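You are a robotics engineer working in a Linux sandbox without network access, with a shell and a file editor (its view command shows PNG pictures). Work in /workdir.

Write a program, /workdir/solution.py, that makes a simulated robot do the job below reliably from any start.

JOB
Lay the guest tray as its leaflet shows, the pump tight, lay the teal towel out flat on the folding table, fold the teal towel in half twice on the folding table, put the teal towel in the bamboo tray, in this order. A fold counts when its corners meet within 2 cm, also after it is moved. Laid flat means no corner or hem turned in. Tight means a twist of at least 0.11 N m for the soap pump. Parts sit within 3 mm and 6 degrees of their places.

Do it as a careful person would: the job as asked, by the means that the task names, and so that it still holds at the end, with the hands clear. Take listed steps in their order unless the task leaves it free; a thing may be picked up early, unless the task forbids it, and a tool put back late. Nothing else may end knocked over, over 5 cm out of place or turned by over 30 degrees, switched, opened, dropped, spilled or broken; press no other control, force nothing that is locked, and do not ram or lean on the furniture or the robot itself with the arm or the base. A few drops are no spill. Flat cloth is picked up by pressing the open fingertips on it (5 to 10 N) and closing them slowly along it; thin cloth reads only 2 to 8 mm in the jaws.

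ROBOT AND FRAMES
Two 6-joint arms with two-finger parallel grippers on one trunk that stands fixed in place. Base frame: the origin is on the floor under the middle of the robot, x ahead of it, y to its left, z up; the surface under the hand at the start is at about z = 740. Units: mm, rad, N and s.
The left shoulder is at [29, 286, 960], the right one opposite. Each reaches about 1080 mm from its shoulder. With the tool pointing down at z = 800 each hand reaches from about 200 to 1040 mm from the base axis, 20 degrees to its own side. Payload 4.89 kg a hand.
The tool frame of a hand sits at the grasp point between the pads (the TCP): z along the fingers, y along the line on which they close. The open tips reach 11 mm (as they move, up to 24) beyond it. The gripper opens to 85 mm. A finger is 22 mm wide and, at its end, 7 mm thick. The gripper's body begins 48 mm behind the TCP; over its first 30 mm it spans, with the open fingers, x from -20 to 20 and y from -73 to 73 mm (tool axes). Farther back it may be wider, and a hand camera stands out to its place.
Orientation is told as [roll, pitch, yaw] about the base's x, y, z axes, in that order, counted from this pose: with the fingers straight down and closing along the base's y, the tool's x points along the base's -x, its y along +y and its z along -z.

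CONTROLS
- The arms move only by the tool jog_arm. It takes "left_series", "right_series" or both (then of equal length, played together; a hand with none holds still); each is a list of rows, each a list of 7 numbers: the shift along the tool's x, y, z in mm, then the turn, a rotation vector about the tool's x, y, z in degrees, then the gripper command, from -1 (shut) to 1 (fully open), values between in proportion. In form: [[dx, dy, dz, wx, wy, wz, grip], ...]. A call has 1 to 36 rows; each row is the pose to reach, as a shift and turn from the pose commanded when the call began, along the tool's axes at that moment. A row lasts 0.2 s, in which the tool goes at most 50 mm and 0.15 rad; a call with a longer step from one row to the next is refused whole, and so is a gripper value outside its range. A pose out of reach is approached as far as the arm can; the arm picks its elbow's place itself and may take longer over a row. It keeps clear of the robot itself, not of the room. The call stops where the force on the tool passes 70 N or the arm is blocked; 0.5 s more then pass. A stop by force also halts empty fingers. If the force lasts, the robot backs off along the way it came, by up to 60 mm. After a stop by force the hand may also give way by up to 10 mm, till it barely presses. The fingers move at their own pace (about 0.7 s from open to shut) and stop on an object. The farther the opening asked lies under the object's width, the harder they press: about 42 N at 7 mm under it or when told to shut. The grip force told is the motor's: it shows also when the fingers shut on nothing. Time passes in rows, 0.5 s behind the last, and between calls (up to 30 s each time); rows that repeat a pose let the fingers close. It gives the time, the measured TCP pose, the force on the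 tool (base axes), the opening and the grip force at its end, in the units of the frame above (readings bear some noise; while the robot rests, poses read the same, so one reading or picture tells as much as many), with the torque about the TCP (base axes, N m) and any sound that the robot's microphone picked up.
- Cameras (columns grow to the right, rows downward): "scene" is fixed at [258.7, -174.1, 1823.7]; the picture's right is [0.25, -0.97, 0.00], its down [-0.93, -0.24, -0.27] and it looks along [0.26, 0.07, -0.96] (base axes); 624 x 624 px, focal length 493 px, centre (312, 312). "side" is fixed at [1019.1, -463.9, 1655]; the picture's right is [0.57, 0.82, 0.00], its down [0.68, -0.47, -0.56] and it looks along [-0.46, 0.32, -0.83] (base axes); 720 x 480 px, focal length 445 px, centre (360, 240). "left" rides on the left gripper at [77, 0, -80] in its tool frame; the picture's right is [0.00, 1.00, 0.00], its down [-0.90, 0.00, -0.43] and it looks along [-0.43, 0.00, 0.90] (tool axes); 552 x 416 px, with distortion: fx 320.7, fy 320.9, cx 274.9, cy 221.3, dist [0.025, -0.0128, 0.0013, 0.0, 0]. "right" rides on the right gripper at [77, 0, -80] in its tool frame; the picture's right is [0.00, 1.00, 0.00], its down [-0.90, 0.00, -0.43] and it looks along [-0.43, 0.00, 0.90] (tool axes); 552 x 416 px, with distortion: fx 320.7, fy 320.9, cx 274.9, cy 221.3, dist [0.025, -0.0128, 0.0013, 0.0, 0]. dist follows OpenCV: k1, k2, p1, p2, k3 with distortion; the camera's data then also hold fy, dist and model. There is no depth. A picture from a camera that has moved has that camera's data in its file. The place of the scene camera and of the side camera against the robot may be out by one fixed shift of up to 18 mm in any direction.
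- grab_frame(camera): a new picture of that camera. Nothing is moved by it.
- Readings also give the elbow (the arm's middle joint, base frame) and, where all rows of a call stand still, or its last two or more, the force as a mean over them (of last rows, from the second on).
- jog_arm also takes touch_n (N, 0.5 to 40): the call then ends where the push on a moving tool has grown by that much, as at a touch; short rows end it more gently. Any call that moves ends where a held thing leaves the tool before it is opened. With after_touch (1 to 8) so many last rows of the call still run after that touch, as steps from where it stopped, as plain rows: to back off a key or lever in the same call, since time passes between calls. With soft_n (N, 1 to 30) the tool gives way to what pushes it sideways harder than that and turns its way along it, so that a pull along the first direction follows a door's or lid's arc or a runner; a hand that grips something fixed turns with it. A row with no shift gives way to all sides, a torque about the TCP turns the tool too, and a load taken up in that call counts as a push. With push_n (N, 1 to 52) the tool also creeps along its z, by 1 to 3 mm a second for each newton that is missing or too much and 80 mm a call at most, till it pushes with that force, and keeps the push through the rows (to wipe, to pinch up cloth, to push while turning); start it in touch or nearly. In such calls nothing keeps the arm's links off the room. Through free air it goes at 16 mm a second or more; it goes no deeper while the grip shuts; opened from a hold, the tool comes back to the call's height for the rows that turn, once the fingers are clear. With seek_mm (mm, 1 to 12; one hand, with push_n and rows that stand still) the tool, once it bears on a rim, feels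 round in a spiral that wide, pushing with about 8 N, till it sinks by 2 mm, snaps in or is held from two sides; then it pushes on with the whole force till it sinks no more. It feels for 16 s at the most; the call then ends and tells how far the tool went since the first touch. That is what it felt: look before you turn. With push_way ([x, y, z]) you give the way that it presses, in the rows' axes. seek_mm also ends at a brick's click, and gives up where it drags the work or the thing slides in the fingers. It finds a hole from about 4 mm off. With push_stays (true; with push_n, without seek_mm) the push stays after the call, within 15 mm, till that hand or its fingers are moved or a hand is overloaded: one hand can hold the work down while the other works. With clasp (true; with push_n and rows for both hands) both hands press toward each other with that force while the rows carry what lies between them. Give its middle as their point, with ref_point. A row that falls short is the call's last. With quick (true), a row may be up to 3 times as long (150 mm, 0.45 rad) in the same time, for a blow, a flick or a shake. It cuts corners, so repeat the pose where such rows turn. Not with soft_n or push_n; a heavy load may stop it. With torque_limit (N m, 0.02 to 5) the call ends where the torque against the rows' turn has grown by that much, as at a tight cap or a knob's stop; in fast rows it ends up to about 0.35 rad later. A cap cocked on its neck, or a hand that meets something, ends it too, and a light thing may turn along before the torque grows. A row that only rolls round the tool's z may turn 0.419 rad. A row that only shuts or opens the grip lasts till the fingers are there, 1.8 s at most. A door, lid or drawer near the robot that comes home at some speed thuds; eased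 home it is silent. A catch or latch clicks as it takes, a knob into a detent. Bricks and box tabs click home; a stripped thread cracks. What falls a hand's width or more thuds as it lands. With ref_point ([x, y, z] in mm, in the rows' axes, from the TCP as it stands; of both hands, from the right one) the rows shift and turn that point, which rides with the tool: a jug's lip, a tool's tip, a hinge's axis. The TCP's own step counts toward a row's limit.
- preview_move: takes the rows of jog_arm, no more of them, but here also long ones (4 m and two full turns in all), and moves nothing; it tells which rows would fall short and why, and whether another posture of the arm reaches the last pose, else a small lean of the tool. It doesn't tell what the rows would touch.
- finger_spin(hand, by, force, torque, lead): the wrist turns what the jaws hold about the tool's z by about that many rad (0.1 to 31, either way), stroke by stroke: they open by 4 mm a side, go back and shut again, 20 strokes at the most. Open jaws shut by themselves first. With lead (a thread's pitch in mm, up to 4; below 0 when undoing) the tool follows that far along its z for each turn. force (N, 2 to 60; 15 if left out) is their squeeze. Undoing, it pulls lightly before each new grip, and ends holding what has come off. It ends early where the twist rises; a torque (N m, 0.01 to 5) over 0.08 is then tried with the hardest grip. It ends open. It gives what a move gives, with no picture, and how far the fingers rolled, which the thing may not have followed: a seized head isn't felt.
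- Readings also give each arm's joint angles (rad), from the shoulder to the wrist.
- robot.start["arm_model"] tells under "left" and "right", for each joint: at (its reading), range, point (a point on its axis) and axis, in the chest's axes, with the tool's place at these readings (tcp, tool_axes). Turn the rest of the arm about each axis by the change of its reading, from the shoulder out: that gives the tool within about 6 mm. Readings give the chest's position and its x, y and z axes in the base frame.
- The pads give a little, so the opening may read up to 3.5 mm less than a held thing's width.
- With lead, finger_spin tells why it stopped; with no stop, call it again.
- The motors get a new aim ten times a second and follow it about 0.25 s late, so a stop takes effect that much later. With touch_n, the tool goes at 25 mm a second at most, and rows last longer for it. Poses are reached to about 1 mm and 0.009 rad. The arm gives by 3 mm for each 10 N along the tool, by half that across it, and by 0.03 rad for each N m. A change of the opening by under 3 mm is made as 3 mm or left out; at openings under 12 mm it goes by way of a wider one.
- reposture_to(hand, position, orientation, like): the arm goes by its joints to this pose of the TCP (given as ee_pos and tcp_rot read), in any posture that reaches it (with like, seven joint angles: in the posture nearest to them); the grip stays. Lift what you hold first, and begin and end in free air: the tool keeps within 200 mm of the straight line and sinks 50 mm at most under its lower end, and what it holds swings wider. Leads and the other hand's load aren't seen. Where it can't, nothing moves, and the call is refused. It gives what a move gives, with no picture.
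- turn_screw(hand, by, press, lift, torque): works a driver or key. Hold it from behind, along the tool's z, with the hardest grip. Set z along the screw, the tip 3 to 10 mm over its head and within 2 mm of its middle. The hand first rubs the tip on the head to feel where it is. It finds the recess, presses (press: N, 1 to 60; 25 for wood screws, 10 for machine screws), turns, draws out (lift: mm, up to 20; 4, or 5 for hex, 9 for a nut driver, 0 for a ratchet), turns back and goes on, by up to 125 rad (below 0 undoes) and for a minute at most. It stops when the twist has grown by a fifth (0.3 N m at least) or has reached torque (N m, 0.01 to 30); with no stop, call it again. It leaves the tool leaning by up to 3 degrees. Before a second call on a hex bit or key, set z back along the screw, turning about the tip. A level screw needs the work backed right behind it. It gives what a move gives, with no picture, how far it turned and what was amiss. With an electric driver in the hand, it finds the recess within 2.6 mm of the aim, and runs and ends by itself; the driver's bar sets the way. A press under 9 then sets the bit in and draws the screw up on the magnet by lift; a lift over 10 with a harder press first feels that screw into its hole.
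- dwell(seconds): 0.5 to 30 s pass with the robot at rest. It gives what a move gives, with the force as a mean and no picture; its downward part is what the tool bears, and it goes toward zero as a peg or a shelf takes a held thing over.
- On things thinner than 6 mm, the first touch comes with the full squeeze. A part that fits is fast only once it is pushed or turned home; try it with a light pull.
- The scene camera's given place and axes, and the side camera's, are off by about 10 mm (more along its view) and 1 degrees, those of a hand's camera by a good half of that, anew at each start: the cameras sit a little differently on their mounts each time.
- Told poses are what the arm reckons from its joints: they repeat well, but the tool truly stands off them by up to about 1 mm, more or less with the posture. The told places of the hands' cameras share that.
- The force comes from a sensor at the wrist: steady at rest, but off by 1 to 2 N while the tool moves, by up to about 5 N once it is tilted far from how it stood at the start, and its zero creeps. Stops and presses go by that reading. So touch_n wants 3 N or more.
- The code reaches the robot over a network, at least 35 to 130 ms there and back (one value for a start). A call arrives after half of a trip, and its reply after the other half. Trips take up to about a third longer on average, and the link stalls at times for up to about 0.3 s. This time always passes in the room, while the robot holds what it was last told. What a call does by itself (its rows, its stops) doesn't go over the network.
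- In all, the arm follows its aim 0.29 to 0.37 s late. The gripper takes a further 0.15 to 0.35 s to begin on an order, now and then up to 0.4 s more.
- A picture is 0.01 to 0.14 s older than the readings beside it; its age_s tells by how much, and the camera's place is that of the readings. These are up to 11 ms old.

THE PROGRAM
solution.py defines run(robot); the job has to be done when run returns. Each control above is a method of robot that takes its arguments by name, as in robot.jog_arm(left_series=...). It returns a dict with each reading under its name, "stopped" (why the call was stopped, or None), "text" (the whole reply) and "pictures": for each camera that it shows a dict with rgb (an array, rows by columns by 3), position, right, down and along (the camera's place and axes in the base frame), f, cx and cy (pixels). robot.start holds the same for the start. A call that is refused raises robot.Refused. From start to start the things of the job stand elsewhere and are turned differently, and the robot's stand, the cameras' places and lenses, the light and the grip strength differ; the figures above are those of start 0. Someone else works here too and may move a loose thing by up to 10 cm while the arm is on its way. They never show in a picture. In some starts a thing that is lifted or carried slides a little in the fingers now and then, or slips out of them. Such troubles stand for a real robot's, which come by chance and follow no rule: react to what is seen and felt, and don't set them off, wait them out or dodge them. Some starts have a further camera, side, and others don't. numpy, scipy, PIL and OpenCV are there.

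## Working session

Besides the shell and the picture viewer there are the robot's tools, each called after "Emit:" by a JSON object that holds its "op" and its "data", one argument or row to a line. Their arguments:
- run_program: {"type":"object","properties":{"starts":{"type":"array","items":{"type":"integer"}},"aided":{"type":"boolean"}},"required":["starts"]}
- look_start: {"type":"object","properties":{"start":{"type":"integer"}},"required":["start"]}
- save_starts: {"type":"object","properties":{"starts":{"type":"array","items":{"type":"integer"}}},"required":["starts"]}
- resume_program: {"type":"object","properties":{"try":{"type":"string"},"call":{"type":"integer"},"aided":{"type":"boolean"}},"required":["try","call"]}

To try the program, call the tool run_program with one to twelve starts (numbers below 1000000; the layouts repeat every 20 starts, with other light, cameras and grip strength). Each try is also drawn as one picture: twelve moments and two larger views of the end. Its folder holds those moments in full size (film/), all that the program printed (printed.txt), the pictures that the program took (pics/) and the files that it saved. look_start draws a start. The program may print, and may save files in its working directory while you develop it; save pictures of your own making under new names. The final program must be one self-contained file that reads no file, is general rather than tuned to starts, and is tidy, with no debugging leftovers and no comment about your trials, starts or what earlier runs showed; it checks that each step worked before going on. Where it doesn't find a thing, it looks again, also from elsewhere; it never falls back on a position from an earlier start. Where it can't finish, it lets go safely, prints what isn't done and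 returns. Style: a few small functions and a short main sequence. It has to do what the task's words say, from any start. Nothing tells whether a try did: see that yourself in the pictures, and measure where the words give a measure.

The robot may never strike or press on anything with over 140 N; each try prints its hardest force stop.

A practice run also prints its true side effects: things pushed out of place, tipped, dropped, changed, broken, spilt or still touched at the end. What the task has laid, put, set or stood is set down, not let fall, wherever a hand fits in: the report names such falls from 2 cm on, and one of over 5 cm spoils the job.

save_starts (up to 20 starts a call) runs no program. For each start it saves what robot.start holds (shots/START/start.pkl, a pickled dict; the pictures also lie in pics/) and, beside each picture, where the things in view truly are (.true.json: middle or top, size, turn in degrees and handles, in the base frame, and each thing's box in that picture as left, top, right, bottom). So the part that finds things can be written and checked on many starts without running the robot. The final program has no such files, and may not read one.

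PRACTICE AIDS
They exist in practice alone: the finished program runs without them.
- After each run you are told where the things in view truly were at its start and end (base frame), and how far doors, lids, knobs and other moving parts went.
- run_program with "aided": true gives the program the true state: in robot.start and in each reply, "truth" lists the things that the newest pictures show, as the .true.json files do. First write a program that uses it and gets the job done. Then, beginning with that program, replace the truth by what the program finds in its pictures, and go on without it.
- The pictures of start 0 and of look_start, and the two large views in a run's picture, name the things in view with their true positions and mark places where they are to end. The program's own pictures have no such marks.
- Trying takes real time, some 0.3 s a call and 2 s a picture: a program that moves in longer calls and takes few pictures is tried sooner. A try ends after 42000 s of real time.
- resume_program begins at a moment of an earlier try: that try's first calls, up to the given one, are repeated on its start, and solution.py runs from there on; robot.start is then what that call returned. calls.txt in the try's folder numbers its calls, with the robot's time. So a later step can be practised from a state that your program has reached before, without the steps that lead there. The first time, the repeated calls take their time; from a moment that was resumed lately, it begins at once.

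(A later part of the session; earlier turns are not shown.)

Emit:
{"op": "run_program", "data": {
  "starts": [1,3,5,6,7,8,11,12,13,16,17,19],
  "aided": true
}}

```text
start 1: the program ran to its end; ended at 826 s after 356 calls; force stops 0; side effects: none; picture: runs/034_start1/film.png
truly, at the start (base frame, mm): bamboo tray middle [641.0, -248.0, 750.0], turned -90.0 degrees; square soap bottle middle [674.0, 443.0, 788.0], turned -90.0 degrees; soap dish middle [589.0, 408.0, 757.0], turned -90.0 degrees; guest soap middle [512.0, 407.0, 755.0], turned -90.0 degrees; soap pump middle [465.0, 342.0, 769.0], turned 43.0 degrees; teal towel middle [681.0, 30.0, 764.0], its own corners [[700.0, 43.0, 743.0], [793.0, 69.0, 751.0], [671.0, -39.0, 763.0], [541.0, 83.0, 743.0]], 23% lying open; folding table top [840.0, -180.0, 740.0], turned -90.0 degrees; bamboo tray top [595.0, -248.0, 745.0], turned -90.0 degrees; soap things tray middle [594.0, 408.0, 773.0], turned -90.0 degrees
truly, at the end (base frame, mm): bamboo tray middle [641.0, -248.0, 750.0], turned -90.0 degrees; square soap bottle middle [674.0, 443.0, 788.0], turned -90.0 degrees; soap dish middle [589.0, 408.0, 757.0], turned -90.0 degrees; guest soap middle [512.0, 407.0, 755.0], turned -90.0 degrees; soap pump middle [465.0, 342.0, 769.0], turned 43.0 degrees; teal towel middle [595.0, -261.0, 758.0], its own corners [[523.0, -182.0, 748.0], [527.0, -186.0, 759.0], [522.0, -194.0, 761.0], [526.0, -197.0, 771.0]], 25% lying open; folding table top [840.0, -180.0, 740.0], turned -90.0 degrees; bamboo tray top [595.0, -248.0, 745.0], turned -90.0 degrees

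start 3: the program ran to its end; ended at 922 s after 407 calls; force stops 0; side effects: none; picture: runs/034_start3/film.png
truly, at the start (base frame, mm): bamboo tray middle [552.0, -538.0, 750.0], turned -103.0 degrees; square soap bottle middle [579.0, 249.0, 788.0], turned -88.0 degrees; soap dish middle [495.0, 212.0, 757.0], turned -88.0 degrees; guest soap middle [418.0, 209.0, 755.0], turned -88.0 degrees; soap pump middle [561.0, 100.0, 751.0], turned -106.0 degrees; teal towel middle [532.0, -57.0, 761.0], its own corners [[549.0, -54.0, 743.0], [646.0, -55.0, 751.0], [513.0, -11.0, 774.0], [406.0, 32.0, 743.0]], 25% lying open; folding table top [740.0, -380.0, 740.0], turned -90.0 degrees; bamboo tray top [507.0, -527.0, 745.0], turned -103.0 degrees; soap things tray middle [500.0, 212.0, 773.0], turned -88.0 degrees
truly, at the end (base frame, mm): bamboo tray middle [552.0, -538.0, 750.0], turned -103.0 degrees; square soap bottle middle [578.0, 256.0, 788.0], turned -88.0 degrees; soap dish middle [494.0, 218.0, 757.0], turned -88.0 degrees; guest soap middle [417.0, 216.0, 755.0], turned -88.0 degrees; soap pump middle [545.0, 122.0, 758.0], turned -131.0 degrees; teal towel middle [503.0, -547.0, 758.0], its own corners [[449.0, -461.0, 748.0], [457.0, -469.0, 777.0], [456.0, -458.0, 766.0], [456.0, -453.0, 757.0]], 26% lying open; folding table top [740.0, -380.0, 740.0], turned -90.0 degrees; bamboo tray top [507.0, -527.0, 745.0], turned -103.0 degrees

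start 5: the program ran to its end; ended at 804 s after 351 calls; force stops 0; side effects: none; picture: runs/034_start5/film.png
truly, at the start (base frame, mm): bamboo tray middle [512.0, -409.0, 750.0], turned -72.0 degrees; square soap bottle middle [516.0, 247.0, 788.0], turned -89.0 degrees; soap dish middle [432.0, 211.0, 757.0], turned -89.0 degrees; guest soap middle [355.0, 209.0, 755.0], turned -89.0 degrees; soap pump middle [440.0, 295.0, 752.0], turned -165.0 degrees; teal towel middle [503.0, -156.0, 763.0], its own corners [[525.0, -144.0, 743.0], [618.0, -119.0, 754.0], [506.0, -240.0, 768.0], [369.0, -94.0, 743.0]], 24% lying open; folding table top [690.0, -380.0, 740.0], turned -90.0 degrees; bamboo tray top [469.0, -423.0, 745.0], turned -72.0 degrees; soap things tray middle [437.0, 211.0, 773.0], turned -89.0 degrees; guest tray leaflet middle [879.0, -168.0, 873.0], turned -81.0 degrees
truly, at the end (base frame, mm): bamboo tray middle [512.0, -409.0, 750.0], turned -72.0 degrees; square soap bottle middle [516.0, 247.0, 788.0], turned -89.0 degrees; soap dish middle [432.0, 211.0, 757.0], turned -89.0 degrees; guest soap middle [355.0, 209.0, 755.0], turned -89.0 degrees; soap pump middle [440.0, 295.0, 752.0], turned -165.0 degrees; teal towel middle [474.0, -439.0, 758.0], its own corners [[384.0, -384.0, 755.0], [386.0, -382.0, 763.0], [390.0, -395.0, 770.0], [384.0, -389.0, 748.0]], 26% lying open; folding table top [690.0, -380.0, 740.0], turned -90.0 degrees; bamboo tray top [469.0, -423.0, 745.0], turned -72.0 degrees

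start 6: the program ran to its end; ended at 834 s after 376 calls; force stops 0; side effects: none; picture: runs/034_start6/film.png
truly, at the start (base frame, mm): bamboo tray middle [458.0, -281.0, 750.0], turned -67.0 degrees; square soap bottle middle [471.0, 373.0, 788.0], turned -90.0 degrees; soap dish middle [386.0, 338.0, 757.0], turned -90.0 degrees; guest soap middle [309.0, 337.0, 755.0], turned -90.0 degrees; soap pump middle [463.0, 303.0, 801.0], turned -90.0 degrees; teal towel middle [455.0, 84.0, 761.0], its own corners [[472.0, 89.0, 743.0], [575.0, 89.0, 754.0], [423.0, 119.0, 780.0], [326.0, 177.0, 743.0]], 24% lying open; folding table top [640.0, -230.0, 740.0], turned -90.0 degrees; bamboo tray top [416.0, -299.0, 745.0], turned -67.0 degrees; guest tray leaflet middle [772.0, -28.0, 873.0], turned -91.0 degrees; soap things tray middle [391.0, 338.0, 773.0], turned -90.0 degrees
truly, at the end (base frame, mm): bamboo tray middle [458.0, -281.0, 750.0], turned -67.0 degrees; square soap bottle middle [471.0, 373.0, 788.0], turned -90.0 degrees; soap dish middle [386.0, 338.0, 757.0], turned -90.0 degrees; guest soap middle [309.0, 337.0, 755.0], turned -90.0 degrees; soap pump middle [463.0, 303.0, 801.0], turned -90.0 degrees; teal towel middle [422.0, -313.0, 757.0], its own corners [[330.0, -276.0, 748.0], [338.0, -272.0, 775.0], [330.0, -265.0, 760.0], [329.0, -265.0, 754.0]], 26% lying open; folding table top [640.0, -230.0, 740.0], turned -90.0 degrees; bamboo tray top [416.0, -299.0, 745.0], turned -67.0 degrees; guest tray leaflet middle [772.0, -28.0, 873.0], turned -91.0 degrees

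start 7: the program ran to its end; ended at 1264 s after 485 calls; force stops 0; side effects: none; picture: runs/034_start7/film.png
truly, at the start (base frame, mm): bamboo tray middle [614.0, -280.0, 750.0], turned -68.0 degrees; square soap bottle middle [618.0, 335.0, 788.0], turned -89.0 degrees; soap dish middle [534.0, 298.0, 757.0], turned -89.0 degrees; guest soap middle [457.0, 296.0, 755.0], turned -89.0 degrees; soap pump middle [612.0, 265.0, 801.0], turned -89.0 degrees; teal towel middle [600.0, 35.0, 762.0], its own corners [[620.0, 43.0, 743.0], [718.0, 52.0, 752.0], [549.0, 69.0, 784.0], [472.0, 116.0, 743.0]], 23% lying open; folding table top [790.0, -280.0, 740.0], turned -90.0 degrees; bamboo tray top [572.0, -297.0, 745.0], turned -68.0 degrees; soap things tray middle [539.0, 298.0, 773.0], turned -89.0 degrees; guest tray leaflet middle [958.0, -87.0, 873.0], turned -84.0 degrees
truly, at the end (base frame, mm): bamboo tray middle [614.0, -280.0, 750.0], turned -68.0 degrees; square soap bottle middle [618.0, 335.0, 788.0], turned -89.0 degrees; soap dish middle [534.0, 298.0, 757.0], turned -89.0 degrees; guest soap middle [457.0, 296.0, 755.0], turned -89.0 degrees; soap pump middle [612.0, 265.0, 801.0], turned -89.0 degrees; teal towel middle [611.0, 44.0, 750.0], its own corners [[432.0, -74.0, 751.0], [624.0, 130.0, 777.0], [636.0, 174.0, 743.0], [593.0, 126.0, 743.0]], 46% lying open; folding table top [790.0, -280.0, 740.0], turned -90.0 degrees; bamboo tray top [572.0, -297.0, 745.0], turned -68.0 degrees; soap things tray middle [539.0, 298.0, 773.0], turned -89.0 degrees

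start 8: the program ran to its end; ended at 758 s after 325 calls; force stops 0; side effects: none; picture: runs/034_start8/film.png
truly, at the start (base frame, mm): bamboo tray middle [500.0, -418.0, 750.0], turned -87.0 degrees; square soap bottle middle [523.0, 293.0, 788.0], turned -90.0 degrees; soap dish middle [439.0, 257.0, 757.0], turned -90.0 degrees; guest soap middle [362.0, 257.0, 755.0], turned -90.0 degrees; soap pump middle [515.0, 223.0, 801.0], turned -90.0 degrees; teal towel middle [530.0, -85.0, 763.0], its own corners [[549.0, -71.0, 743.0], [642.0, -44.0, 753.0], [559.0, -159.0, 787.0], [394.0, -13.0, 743.0]], 23% lying open; folding table top [690.0, -330.0, 740.0], turned -90.0 degrees; bamboo tray top [454.0, -420.0, 745.0], turned -87.0 degrees; soap things tray middle [444.0, 257.0, 773.0], turned -90.0 degrees; guest tray leaflet middle [855.0, -139.0, 873.0], turned -99.0 degrees
truly, at the end (base frame, mm): bamboo tray middle [500.0, -418.0, 750.0], turned -87.0 degrees; square soap bottle middle [523.0, 293.0, 788.0], turned -90.0 degrees; soap dish middle [439.0, 257.0, 757.0], turned -90.0 degrees; guest soap middle [362.0, 257.0, 755.0], turned -90.0 degrees; soap pump middle [515.0, 223.0, 801.0], turned -90.0 degrees; teal towel middle [461.0, -434.0, 758.0], its own corners [[389.0, -362.0, 759.0], [391.0, -359.0, 753.0], [388.0, -362.0, 748.0], [389.0, -367.0, 765.0]], 24% lying open; folding table top [690.0, -330.0, 740.0], turned -90.0 degrees; bamboo tray top [454.0, -420.0, 745.0], turned -87.0 degrees

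start 11: the program ran to its end; ended at 913 s after 385 calls; force stops 0; side effects: none; picture: runs/034_start11/film.png
truly, at the start (base frame, mm): bamboo tray middle [501.0, -410.0, 750.0], turned -71.0 degrees; square soap bottle middle [535.0, 210.0, 788.0], turned -96.0 degrees; soap dish middle [447.0, 185.0, 757.0], turned -96.0 degrees; guest soap middle [370.0, 193.0, 755.0], turned -96.0 degrees; soap pump middle [519.0, 142.0, 801.0], turned -96.0 degrees; teal towel middle [495.0, -97.0, 761.0], its own corners [[513.0, -93.0, 743.0], [615.0, -90.0, 754.0], [463.0, -63.0, 778.0], [368.0, -5.0, 743.0]], 24% lying open; folding table top [690.0, -380.0, 740.0], turned -90.0 degrees; bamboo tray top [457.0, -425.0, 745.0], turned -71.0 degrees; guest tray leaflet middle [847.0, -173.0, 873.0], turned -90.0 degrees; soap things tray middle [452.0, 184.0, 773.0], turned -96.0 degrees
truly, at the end (base frame, mm): bamboo tray middle [501.0, -410.0, 750.0], turned -71.0 degrees; square soap bottle middle [535.0, 210.0, 788.0], turned -96.0 degrees; soap dish middle [447.0, 185.0, 757.0], turned -96.0 degrees; guest soap middle [370.0, 193.0, 755.0], turned -96.0 degrees; soap pump middle [519.0, 142.0, 801.0], turned -96.0 degrees; teal towel middle [460.0, -439.0, 758.0], its own corners [[375.0, -400.0, 768.0], [370.0, -386.0, 751.0], [367.0, -393.0, 753.0], [373.0, -389.0, 759.0]], 25% lying open; folding table top [690.0, -380.0, 740.0], turned -90.0 degrees; bamboo tray top [457.0, -425.0, 745.0], turned -71.0 degrees

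start 12: the program ran to its end; ended at 857 s after 370 calls; force stops 0; side effects: none; picture: runs/034_start12/film.png
truly, at the start (base frame, mm): bamboo tray middle [610.0, -301.0, 750.0], turned -66.0 degrees; square soap bottle middle [617.0, 405.0, 788.0], turned -87.0 degrees; soap dish middle [534.0, 365.0, 757.0], turned -87.0 degrees; guest soap middle [457.0, 361.0, 755.0], turned -87.0 degrees; soap pump middle [612.0, 335.0, 801.0], turned -87.0 degrees; teal towel middle [653.0, 56.0, 761.0], its own corners [[669.0, 63.0, 743.0], [767.0, 72.0, 753.0], [628.0, 90.0, 776.0], [525.0, 145.0, 743.0]], 25% lying open; folding table top [790.0, -230.0, 740.0], turned -90.0 degrees; bamboo tray top [568.0, -320.0, 745.0], turned -66.0 degrees; soap things tray middle [539.0, 366.0, 773.0], turned -87.0 degrees
truly, at the end (base frame, mm): bamboo tray middle [610.0, -301.0, 750.0], turned -66.0 degrees; square soap bottle middle [617.0, 405.0, 788.0], turned -87.0 degrees; soap dish middle [534.0, 365.0, 757.0], turned -87.0 degrees; guest soap middle [457.0, 361.0, 755.0], turned -87.0 degrees; soap pump middle [612.0, 335.0, 801.0], turned -87.0 degrees; teal towel middle [575.0, -336.0, 758.0], its own corners [[484.0, -297.0, 767.0], [485.0, -303.0, 748.0], [479.0, -306.0, 754.0], [479.0, -288.0, 750.0]], 27% lying open; folding table top [790.0, -230.0, 740.0], turned -90.0 degrees; bamboo tray top [568.0, -320.0, 745.0], turned -66.0 degrees

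start 13: the program ran to its end; ended at 846 s after 374 calls; force stops 0; side effects: none; picture: runs/034_start13/film.png
truly, at the start (base frame, mm): bamboo tray middle [632.0, -351.0, 750.0], turned -93.0 degrees; square soap bottle middle [685.0, 298.0, 788.0], turned -89.0 degrees; soap dish middle [601.0, 261.0, 757.0], turned -89.0 degrees; guest soap middle [524.0, 260.0, 755.0], turned -89.0 degrees; soap pump middle [448.0, 303.0, 751.0], turned 173.0 degrees; teal towel middle [662.0, -31.0, 762.0], its own corners [[682.0, -26.0, 743.0], [782.0, -23.0, 752.0], [614.0, 7.0, 788.0], [544.0, 60.0, 743.0]], 24% lying open; folding table top [840.0, -330.0, 740.0], turned -90.0 degrees; bamboo tray top [586.0, -349.0, 745.0], turned -93.0 degrees; soap things tray middle [606.0, 262.0, 773.0], turned -89.0 degrees
truly, at the end (base frame, mm): bamboo tray middle [632.0, -351.0, 750.0], turned -93.0 degrees; square soap bottle middle [685.0, 298.0, 788.0], turned -89.0 degrees; soap dish middle [601.0, 261.0, 757.0], turned -89.0 degrees; guest soap middle [524.0, 260.0, 755.0], turned -89.0 degrees; soap pump middle [448.0, 303.0, 751.0], turned 173.0 degrees; teal towel middle [582.0, -366.0, 758.0], its own corners [[503.0, -300.0, 765.0], [514.0, -286.0, 752.0], [505.0, -305.0, 754.0], [513.0, -298.0, 749.0]], 26% lying open; folding table top [840.0, -330.0, 740.0], turned -90.0 degrees; bamboo tray top [586.0, -349.0, 745.0], turned -93.0 degrees

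start 16: the program ran to its end; ended at 764 s after 312 calls; force stops 0; side effects: none; picture: runs/034_start16/film.png
truly, at the start (base frame, mm): bamboo tray middle [517.0, -446.0, 750.0], turned -74.0 degrees; square soap bottle middle [520.0, 291.0, 788.0], turned -93.0 degrees; soap dish middle [434.0, 260.0, 757.0], turned -93.0 degrees; guest soap middle [357.0, 263.0, 755.0], turned -93.0 degrees; soap pump middle [367.0, 316.0, 770.0], turned -70.0 degrees; teal towel middle [491.0, 14.0, 761.0], its own corners [[510.0, 18.0, 742.0], [611.0, 30.0, 755.0], [455.0, 44.0, 780.0], [359.0, 92.0, 743.0]], 24% lying open; folding table top [690.0, -280.0, 740.0], turned -90.0 degrees; bamboo tray top [473.0, -459.0, 745.0], turned -74.0 degrees; soap things tray middle [439.0, 260.0, 773.0], turned -93.0 degrees; guest tray leaflet middle [871.0, -71.0, 873.0], turned -89.0 degrees
truly, at the end (base frame, mm): bamboo tray middle [517.0, -446.0, 750.0], turned -74.0 degrees; square soap bottle middle [519.0, 291.0, 788.0], turned -93.0 degrees; soap dish middle [433.0, 260.0, 757.0], turned -93.0 degrees; guest soap middle [356.0, 264.0, 755.0], turned -93.0 degrees; soap pump middle [366.0, 330.0, 765.0], turned -36.0 degrees; teal towel middle [481.0, -476.0, 758.0], its own corners [[387.0, -428.0, 760.0], [400.0, -428.0, 771.0], [395.0, -423.0, 748.0], [395.0, -417.0, 753.0]], 26% lying open; folding table top [690.0, -280.0, 740.0], turned -90.0 degrees; bamboo tray top [473.0, -459.0, 745.0], turned -74.0 degrees

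start 17: the program ran to its end; ended at 898 s after 358 calls; force stops 0; side effects: none; picture: runs/034_start17/film.png
truly, at the start (base frame, mm): bamboo tray middle [515.0, -355.0, 750.0], turned -99.0 degrees; square soap bottle middle [528.0, 334.0, 788.0], turned -100.0 degrees; soap dish middle [438.0, 313.0, 757.0], turned -100.0 degrees; guest soap middle [362.0, 326.0, 755.0], turned -100.0 degrees; soap pump middle [381.0, 243.0, 768.0], turned 128.0 degrees; teal towel middle [506.0, -14.0, 765.0], its own corners [[528.0, -1.0, 743.0], [625.0, 20.0, 755.0], [526.0, -94.0, 785.0], [372.0, 50.0, 743.0]], 23% lying open; folding table top [690.0, -280.0, 740.0], turned -90.0 degrees; bamboo tray top [470.0, -348.0, 745.0], turned -99.0 degrees; soap things tray middle [443.0, 312.0, 773.0], turned -100.0 degrees; guest tray leaflet middle [876.0, -79.0, 873.0], turned -97.0 degrees
truly, at the end (base frame, mm): bamboo tray middle [519.0, -362.0, 750.0], turned -98.0 degrees; square soap bottle middle [528.0, 334.0, 788.0], turned -100.0 degrees; soap dish middle [438.0, 313.0, 757.0], turned -100.0 degrees; guest soap middle [362.0, 326.0, 755.0], turned -100.0 degrees; soap pump middle [381.0, 243.0, 768.0], turned 128.0 degrees; teal towel middle [472.0, -370.0, 758.0], its own corners [[400.0, -294.0, 763.0], [413.0, -284.0, 764.0], [408.0, -294.0, 748.0], [422.0, -293.0, 766.0]], 26% lying open; folding table top [690.0, -280.0, 740.0], turned -90.0 degrees; bamboo tray top [473.0, -356.0, 745.0], turned -98.0 degrees

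start 19: the program ran to its end; ended at 884 s after 378 calls; force stops 0; side effects: none; picture: runs/034_start19/film.png
truly, at the start (base frame, mm): bamboo tray middle [551.0, -213.0, 750.0], turned -85.0 degrees; square soap bottle middle [567.0, 448.0, 788.0], turned -88.0 degrees; soap dish middle [484.0, 410.0, 757.0], turned -88.0 degrees; guest soap middle [407.0, 407.0, 755.0], turned -88.0 degrees; soap pump middle [542.0, 305.0, 751.0], turned -101.0 degrees; teal towel middle [599.0, 98.0, 764.0], its own corners [[618.0, 108.0, 743.0], [713.0, 125.0, 752.0], [582.0, 28.0, 769.0], [469.0, 178.0, 743.0]], 24% lying open; folding table top [740.0, -180.0, 740.0], turned -90.0 degrees; bamboo tray top [505.0, -217.0, 745.0], turned -85.0 degrees; soap things tray middle [489.0, 410.0, 773.0], turned -88.0 degrees; guest tray leaflet middle [872.0, 30.0, 873.0], turned -88.0 degrees
truly, at the end (base frame, mm): bamboo tray middle [551.0, -213.0, 750.0], turned -85.0 degrees; square soap bottle middle [567.0, 448.0, 788.0], turned -88.0 degrees; soap dish middle [484.0, 410.0, 757.0], turned -88.0 degrees; guest soap middle [407.0, 407.0, 755.0], turned -88.0 degrees; soap pump middle [542.0, 305.0, 751.0], turned -101.0 degrees; teal towel middle [508.0, -232.0, 758.0], its own corners [[432.0, -173.0, 767.0], [437.0, -157.0, 763.0], [433.0, -162.0, 757.0], [430.0, -165.0, 752.0]], 26% lying open; folding table top [740.0, -180.0, 740.0], turned -90.0 degrees; bamboo tray top [505.0, -217.0, 745.0], turned -85.0 degrees; guest tray leaflet middle [872.0, 30.0, 873.0], turned -88.0 degrees; soap things tray middle [489.0, 410.0, 773.0], turned -88.0 degrees
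```

```bash
cd /workdir; ls; ls src dev; wc -l src/*.py; cat dev/build.sh
```

```text
dev
pics
runs
shots
solution.py
src
start0
view
dev:
build.sh
colors.py
crop.py
dbg.py
ds.py
e1.py
e2.py
e3.py
e4.py
e5.py
e6.py
e7.py
fa.py
fb.py
fc.py
fd.py
fe.py
ff.py
ff2.py
fg.py
lib0.py
lib1.py
logs.sh
montage.py
plot.py
pumps.py
rec.py
show.sh
t_cal.py
t_corner.py
t_det.py
t_det2.py
t_det3.py
t_lay.py
t_map.py
t_pd.py
t_pocket.py
t_pump.py
t_pump2.py
t_pv.py
t_shape.py
t_spout.py
truth_table.py
tw.py

src:
a_base.py
b_view.py
c_fit.py
c_pump.py
c_table.py
d_rig.py
e_survey.py
f_parts.py
g_pump.py
h_outline.py
i_cloth.py
j_towel.py
   57 src/a_base.py
   49 src/b_view.py
  117 src/c_fit.py
  150 src/c_pump.py
   42 src/c_table.py
  165 src/d_rig.py
  105 src/e_survey.py
  123 src/f_parts.py
  223 src/g_pump.py
  117 src/h_outline.py
  118 src/i_cloth.py
  120 src/j_towel.py
 1386 total
#!/bin/bash
cd /workdir
if [ -n "$1" ]; then cat $(ls src/*.py | grep -v z_main) dev/dbg.py "$@" > solution.py; else cat src/*.py > solution.py; fi
python3 -c "import ast;ast.parse(open('/workdir/solution.py').read())"
```

```bash
cd /workdir; cat src/a_base.py src/d_rig.py src/e_survey.py
```

```text
"""Lays the guest tray, flattens and folds the teal towel, and puts it in the bamboo tray."""
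from collections import namedtuple
from itertools import combinations, product

import cv2
import numpy as np
from numpy.linalg import norm
from scipy import ndimage
from scipy.optimize import least_squares
from scipy.spatial.transform import Rotation

HANDS = ("left", "right")
TABLE = 740.0
UP = np.array([0.0, 0.0, 1.0])


class Trouble(Exception):
    """A step did not work."""


# ---------------------------------------------------------------- geometry

def unit(v):
    return np.asarray(v, float) / max(norm(v), 1e-9)


def at(xy, z):
    return np.array([xy[0], xy[1], z], float)


def heading(angle):
    return np.array([np.cos(angle), np.sin(angle)])


def bearing(v):
    return np.arctan2(v[1], v[0])


def across(v):
    return np.array([-v[1], v[0]])


def wrap(angle, period=2 * np.pi, near=0.0):
    return (angle - near + period / 2) % period - period / 2 + near


def turn(vector):
    return Rotation.from_rotvec(vector).as_matrix()


def tool_axes(yaw=0.0, pitch=0.0, roll=0.0):
    return Rotation.from_euler("xyz", [roll, pitch, yaw]).as_matrix() @ np.diag([-1.0, 1.0, -1.0])


def placed(points, pose):
    """Points of a thing's own frame in the base frame; pose is x, y, z of its foot and its yaw."""
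    return np.asarray(points, float) @ turn(UP * pose[3]).T + pose[:3]


# ---------------------------------------------------------------- the arms

CAMERA = np.array([77.0, 0.0, -80.0])
SIDE = {"left": 1, "right": -1}
OTHER = {"left": "right", "right": "left"}
SHOULDER = {hand: np.array([60.0, 420.0 * SIDE[hand]]) for hand in HANDS}
PARK = {hand: np.array([450.0, 600.0 * SIDE[hand], 1150.0]) for hand in HANDS}
CLEAR = TABLE + 190


def spare_reach(hand, point):
    """How much farther out than point the hand reaches with the tool pointing down."""
    return 925 - (point[..., 2] - TABLE) ** 2 / 1400 - norm(point[..., :2] - SHOULDER[hand], axis=-1)


def nearer_hand(point):
    return "left" if point[1] > 0 else "right"


def swing(hand, point):
    """The tool's yaw at point when the wrist is in the middle of its range."""
    way = point[:2] - SHOULDER[hand]
    return bearing(way) + SIDE[hand] * np.arcsin(min(140 / norm(way), 1))


def tip_reach(opening):
    """How far the fingertips stand beyond the TCP at this opening."""
    return 24 - 13 * (opening / 85) ** 2.2


def split_axes(axes, near):
    """Tool axes as a lean (rotation vector about x and y) and a yaw close to near."""
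    normal = np.cross(-UP, axes[:, 2])
    lean = unit(normal) * np.arctan2(norm(normal), -axes[2, 2])
    return np.r_[lean[:2], wrap(bearing(-turn(-lean) @ axes[:, 0]), near=near)]


def view_pose(target, distance, yaw=0.0, lean=0.0):
    """The tool pose from which the camera sees target above the fingers."""
    axes = tool_axes(yaw, lean)
    return target - axes @ (distance * unit([-0.2, 0, 0.98]) + CAMERA), axes


class Rig:
    """The robot, its latest readings and what it has found out about its cameras and the table."""

    def __init__(self, robot):
        self.robot, self.state = robot, robot.start
        self.opening = {hand: 85.0 for hand in HANDS}
        self.mount = {hand: np.zeros(6) for hand in HANDS}
        self.places, self.bare, self.free = {}, None, np.inf

    def jog(self, **arguments):
        """Tells whether the move ended at a touch that was asked for; any other stop is trouble."""
        self.state = self.robot.jog_arm(**arguments)
        stopped = self.state["stopped"]
        if stopped and ("left the tool" in stopped or not {"touch_n", "torque_limit", "seek_mm"} & set(arguments)):
            raise Trouble(stopped)
        return bool(stopped)

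    def steps(self, hand, steps, **options):
        """Plays shifts and turns given in the tool's own axes."""
        return self.jog(**{hand + "_series": [[*step, self.opening[hand] / 42.5 - 1] for step in steps]}, **options)

    def position(self, hand):
        return np.array(self.state[hand + "_ee_pos"], float)

    def axes(self, hand):
        return tool_axes(*self.state[hand + "_tcp_rot"][::-1])

    def yaw(self, hand):
        """The tool's yaw as the joints give it, not wrapped round."""
        joints = self.state[hand + "_joint angles"]
        return SIDE[hand] * (joints[6] - joints[0])

    def width(self, hand):
        return self.state[hand + "_gripper_width"]

    def force(self, hand):
        return np.array(self.state[hand + "_wrist_force"], float)

    def twisting(self, hand):
        return self.state[hand + "_ft_torque"][2]

    def look(self, hand):
        picture = self.robot.grab_frame(camera=hand)["pictures"][hand]
        return View(picture, self.mount[hand], shut=self.width(hand) < 40)

    def plan(self, stages, pace):
        """Poses in small steps through stages, each a dict of hand: (position, axes); None keeps a value."""
        hands = list(stages[0])
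        now = np.array([np.r_[self.position(hand), split_axes(self.axes(hand), self.yaw(hand))] for hand in hands])
        steps = []
        for stage in stages:
            goal = now.copy()
            for row, hand in zip(goal, hands):
                position, axes = stage[hand]
                row[:3] = row[:3] if position is None else position
                row[3:] = row[3:] if axes is None else split_axes(axes, swing(hand, row))
                row[5] = np.clip(row[5], swing(hand, row) - 3, swing(hand, row) + 3)
            way = goal - now
            count = max(norm(way[:, :3], axis=1).max() / pace, norm(way[:, 3:], axis=1).max() / 0.11, 1)
            steps += list(np.linspace(now, goal, int(np.ceil(count)) + 1)[1:])
            now = goal
        return {hand: [(s[k, :3], turn(at(s[k, 3:], 0)) @ tool_axes(s[k, 5])) for s in steps]
                for k, hand in enumerate(hands)}

    def rows(self, hand, poses):
        position, axes = self.position(hand), self.axes(hand)
        return [[*(p - position) @ axes, *Rotation.from_matrix(axes.T @ a).as_rotvec(degrees=True),
                 self.opening[hand] / 42.5 - 1] for p, a in poses]

    def follow(self, *stages, pace=45, **options):
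        """Moves through the stages; tells whether a touch ended the move."""
        plan = self.plan(stages, pace)
        return any(self.jog(**{hand + "_series": self.rows(hand, plan[hand][first:first + 36]) for hand in plan}, **options)
                   for first in range(0, len(next(iter(plan.values()))), 36))

    def move(self, hand, position=None, axes=None, **options):
        return self.follow({hand: (position, axes)}, **options)

    def shift(self, hand, way, **options):
        return self.move(hand, self.position(hand) + way, **options)

    def settle(self, hand, position, axes, depth=0.0):
        """Works off the error of the point at this depth along the tool."""
        for _ in range(5):
            now, frame = self.position(hand), self.axes(hand)
            miss = position - now + depth * (axes - frame)[:, 2]
            twist = Rotation.from_matrix(frame.T @ axes).as_rotvec()[2]
            if norm(miss) > 15:
                raise Trouble("the arm does not get there")
            if norm(miss[:2]) < 0.35 and abs(miss[2]) < 1 and abs(twist) < 0.006:
                break
            self.move(hand, now + 0.6 * miss, frame @ turn(UP * 0.6 * twist))

    def grip(self, hand, opening, **options):
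        self.opening[hand] = opening
        self.steps(hand, np.zeros((1, 6)), **options)
        return self.width(hand)

    def fly(self, hand, position, axes):
        """Goes up, across and down to a pose."""
        now = self.position(hand)
        high = max(min(now[2], position[2]), CLEAR)
        self.follow({hand: (at(now, max(now[2], high)), None)},
                    {hand: (at(position, max(position[2], high)), axes)}, {hand: (position, axes)})

    def park(self, hand):
        if norm(self.position(hand) - PARK[hand]) > 20:
            self.fly(hand, PARK[hand], tool_axes())

    def travel(self, hand, position, axes):
        self.park(OTHER[hand])
        self.fly(hand, position, axes)

    def glance(self, hand, target, distance, yaw=0.0, lean=0.0):
        """Takes the hand's camera to where it sees target, and returns its picture."""
        position, axes = view_pose(target, distance, yaw, lean)
        position[:2] += unit(SHOULDER[hand] - position[:2]) * max(0, 10 + 250 * lean - spare_reach(hand, position))
        self.opening[hand] = 85
        self.travel(hand, position, axes)
        return self.look(hand)


# ---------------------------------------------------------------- finding things

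def attempt(rig, step, *arguments, tries=6):
    """Repeats a step until it has worked, freeing the hands after each trouble."""
    for left in range(tries, 0, -1):
        try:
            return step(rig, *arguments)
        except (Trouble, rig.robot.Refused) as trouble:
            note("trouble", step.__name__, trouble)
            free_hands(rig)
            if left == 1:
                raise
            overview(rig)


def lookouts(near):
    """Places to look at: near first, then the whole table."""
    spots = [np.array(spot, float) for spot in product((430, 680), (-520, -180, 160, 500))]
    return [at(spot, TABLE + 20) for spot in [near, *sorted(spots, key=lambda spot: norm(spot - near[:2]))]]


def search(rig, shape):
    """A rough pose of the shape, wherever it is on the table."""
    guess = rig.places.get(shape.name)
    for lean, spot in product((0.1, -0.3), lookouts(np.array([550.0, 0.0]) if guess is None else guess)):
        pose = detect(rig.glance(nearer_hand(spot), spot, 430, 0, lean), shape, TABLE + 2 * (shape is not TRAY))
        if pose is not None:
            return pose
    raise Trouble(f"the {shape.name} is not to be seen")


def overview(rig):
    """Four pictures that cover the table; notes where it is bare."""
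    views = []
    for pitch in (0.33, -0.1):
        rig.opening = {hand: 85.0 for hand in HANDS}
        rig.follow({hand: (at(rig.position(hand), max(rig.position(hand)[2], CLEAR)), None) for hand in HANDS},
                   {hand: (np.array([610, 265 * SIDE[hand], 1270]), tool_axes(0, pitch)) for hand in HANDS})
        views += [rig.look(hand) for hand in HANDS]
    rig.bare = bare_table(views)
    return views


def measure_camera(rig, hand, shapes, distance):
    """Finds how the hand's camera really sits, from pictures of things taken from several sides."""
    poses = np.array([rig.places[shape.name] for shape in shapes])
    target = at(poses.mean(0), TABLE + 20)
    rig.mount[hand][:] = 0
    views = [rig.glance(hand, target, distance * share, yaw, lean)
             for yaw, lean, share in ((-1.2, 0, 1), (0, -0.2, 0.95), (0, 0.2, 0.7), (1.2, 0, 1), (np.pi / 2, 0.1, 0.7))]
    found = [(shape, detect(views[1], shape, pose[2], pose)) for shape, pose in zip(shapes, poses)]
    found = [(shape, pose) for shape, pose in found if pose is not None]
    poses, share = calibrate(views, found) if found else ([], 0)
    note("calibration", hand, share, rig.mount[hand] * [1, 1, 1, 1000, 1000, 1000], len(found))
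    if share < 0.5:
        rig.mount[hand][:] = 0
        raise Trouble(f"the {hand} camera's pictures do not agree")
    rig.places.update({shape.name: pose for (shape, _), pose in zip(found, poses)})


def survey(rig):
    """Finds the trays' things and the bare table, and measures both hand cameras."""
    views = overview(rig)
    for shape in (TRAY, BOTTLE, DISH, SOAP):
        poses = (detect(view, shape, TABLE + 4 * (shape is not TRAY)) for view in views)
        pose = next((pose for pose in poses if pose is not None), None)
        rig.places[shape.name] = search(rig, shape) if pose is None else pose
    measure_camera(rig, "right", [TRAY], 430)
    measure_camera(rig, "left", [BOTTLE, DISH, SOAP], 330)
    rig.places["pump"] = rig.places[DISH.name]


def close_views(rig, hand, target):
    return [rig.glance(hand, target, 240, 0, lean) for lean in (0.15, -0.3)]


def locate(rig, shape, choose_hand):
    """The shape's pose from two close pictures, and the hand that took them."""
    for _ in range(3):
        guess = rig.places[shape.name]
        hand = choose_hand(guess)
        views = close_views(rig, hand, guess[:3] + UP * shape.size[2])
        starts = [guess] + blobs(views[0], shape, TABLE + 6)
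        pose, share = max((fit_pose(views, shape, start, 1) for start in starts), key=lambda fit: fit[1])
        note("locate", shape.name, hand, pose, share)
        rig.places[shape.name] = pose if share > 0.5 else search(rig, shape)
        if share > 0.5 and norm(pose[:2] - guess[:2]) < 50 and choose_hand(pose) == hand:
            return pose, hand
    raise Trouble(f"the {shape.name} is not seen well enough to be gripped")


def view_tray(rig):
    """Takes the bamboo tray's pose anew."""
    for _ in range(3):
        tray = rig.places[TRAY.name]
        views = [rig.glance("right", placed([ahead, 0, 20], tray), distance, tray[3] + yaw, lean)
                 for ahead, distance, yaw, lean in ((90, 280, 0, -0.25), (60, 300, np.pi / 2, 0))]
        pose, share = fit_pose(views, TRAY, tray)
        note("tray", pose, share)
        rig.places[TRAY.name] = pose if share > 0.6 else search(rig, TRAY)
        if share > 0.6:
            return pose
    raise Trouble("the bamboo tray is not seen well enough")
```

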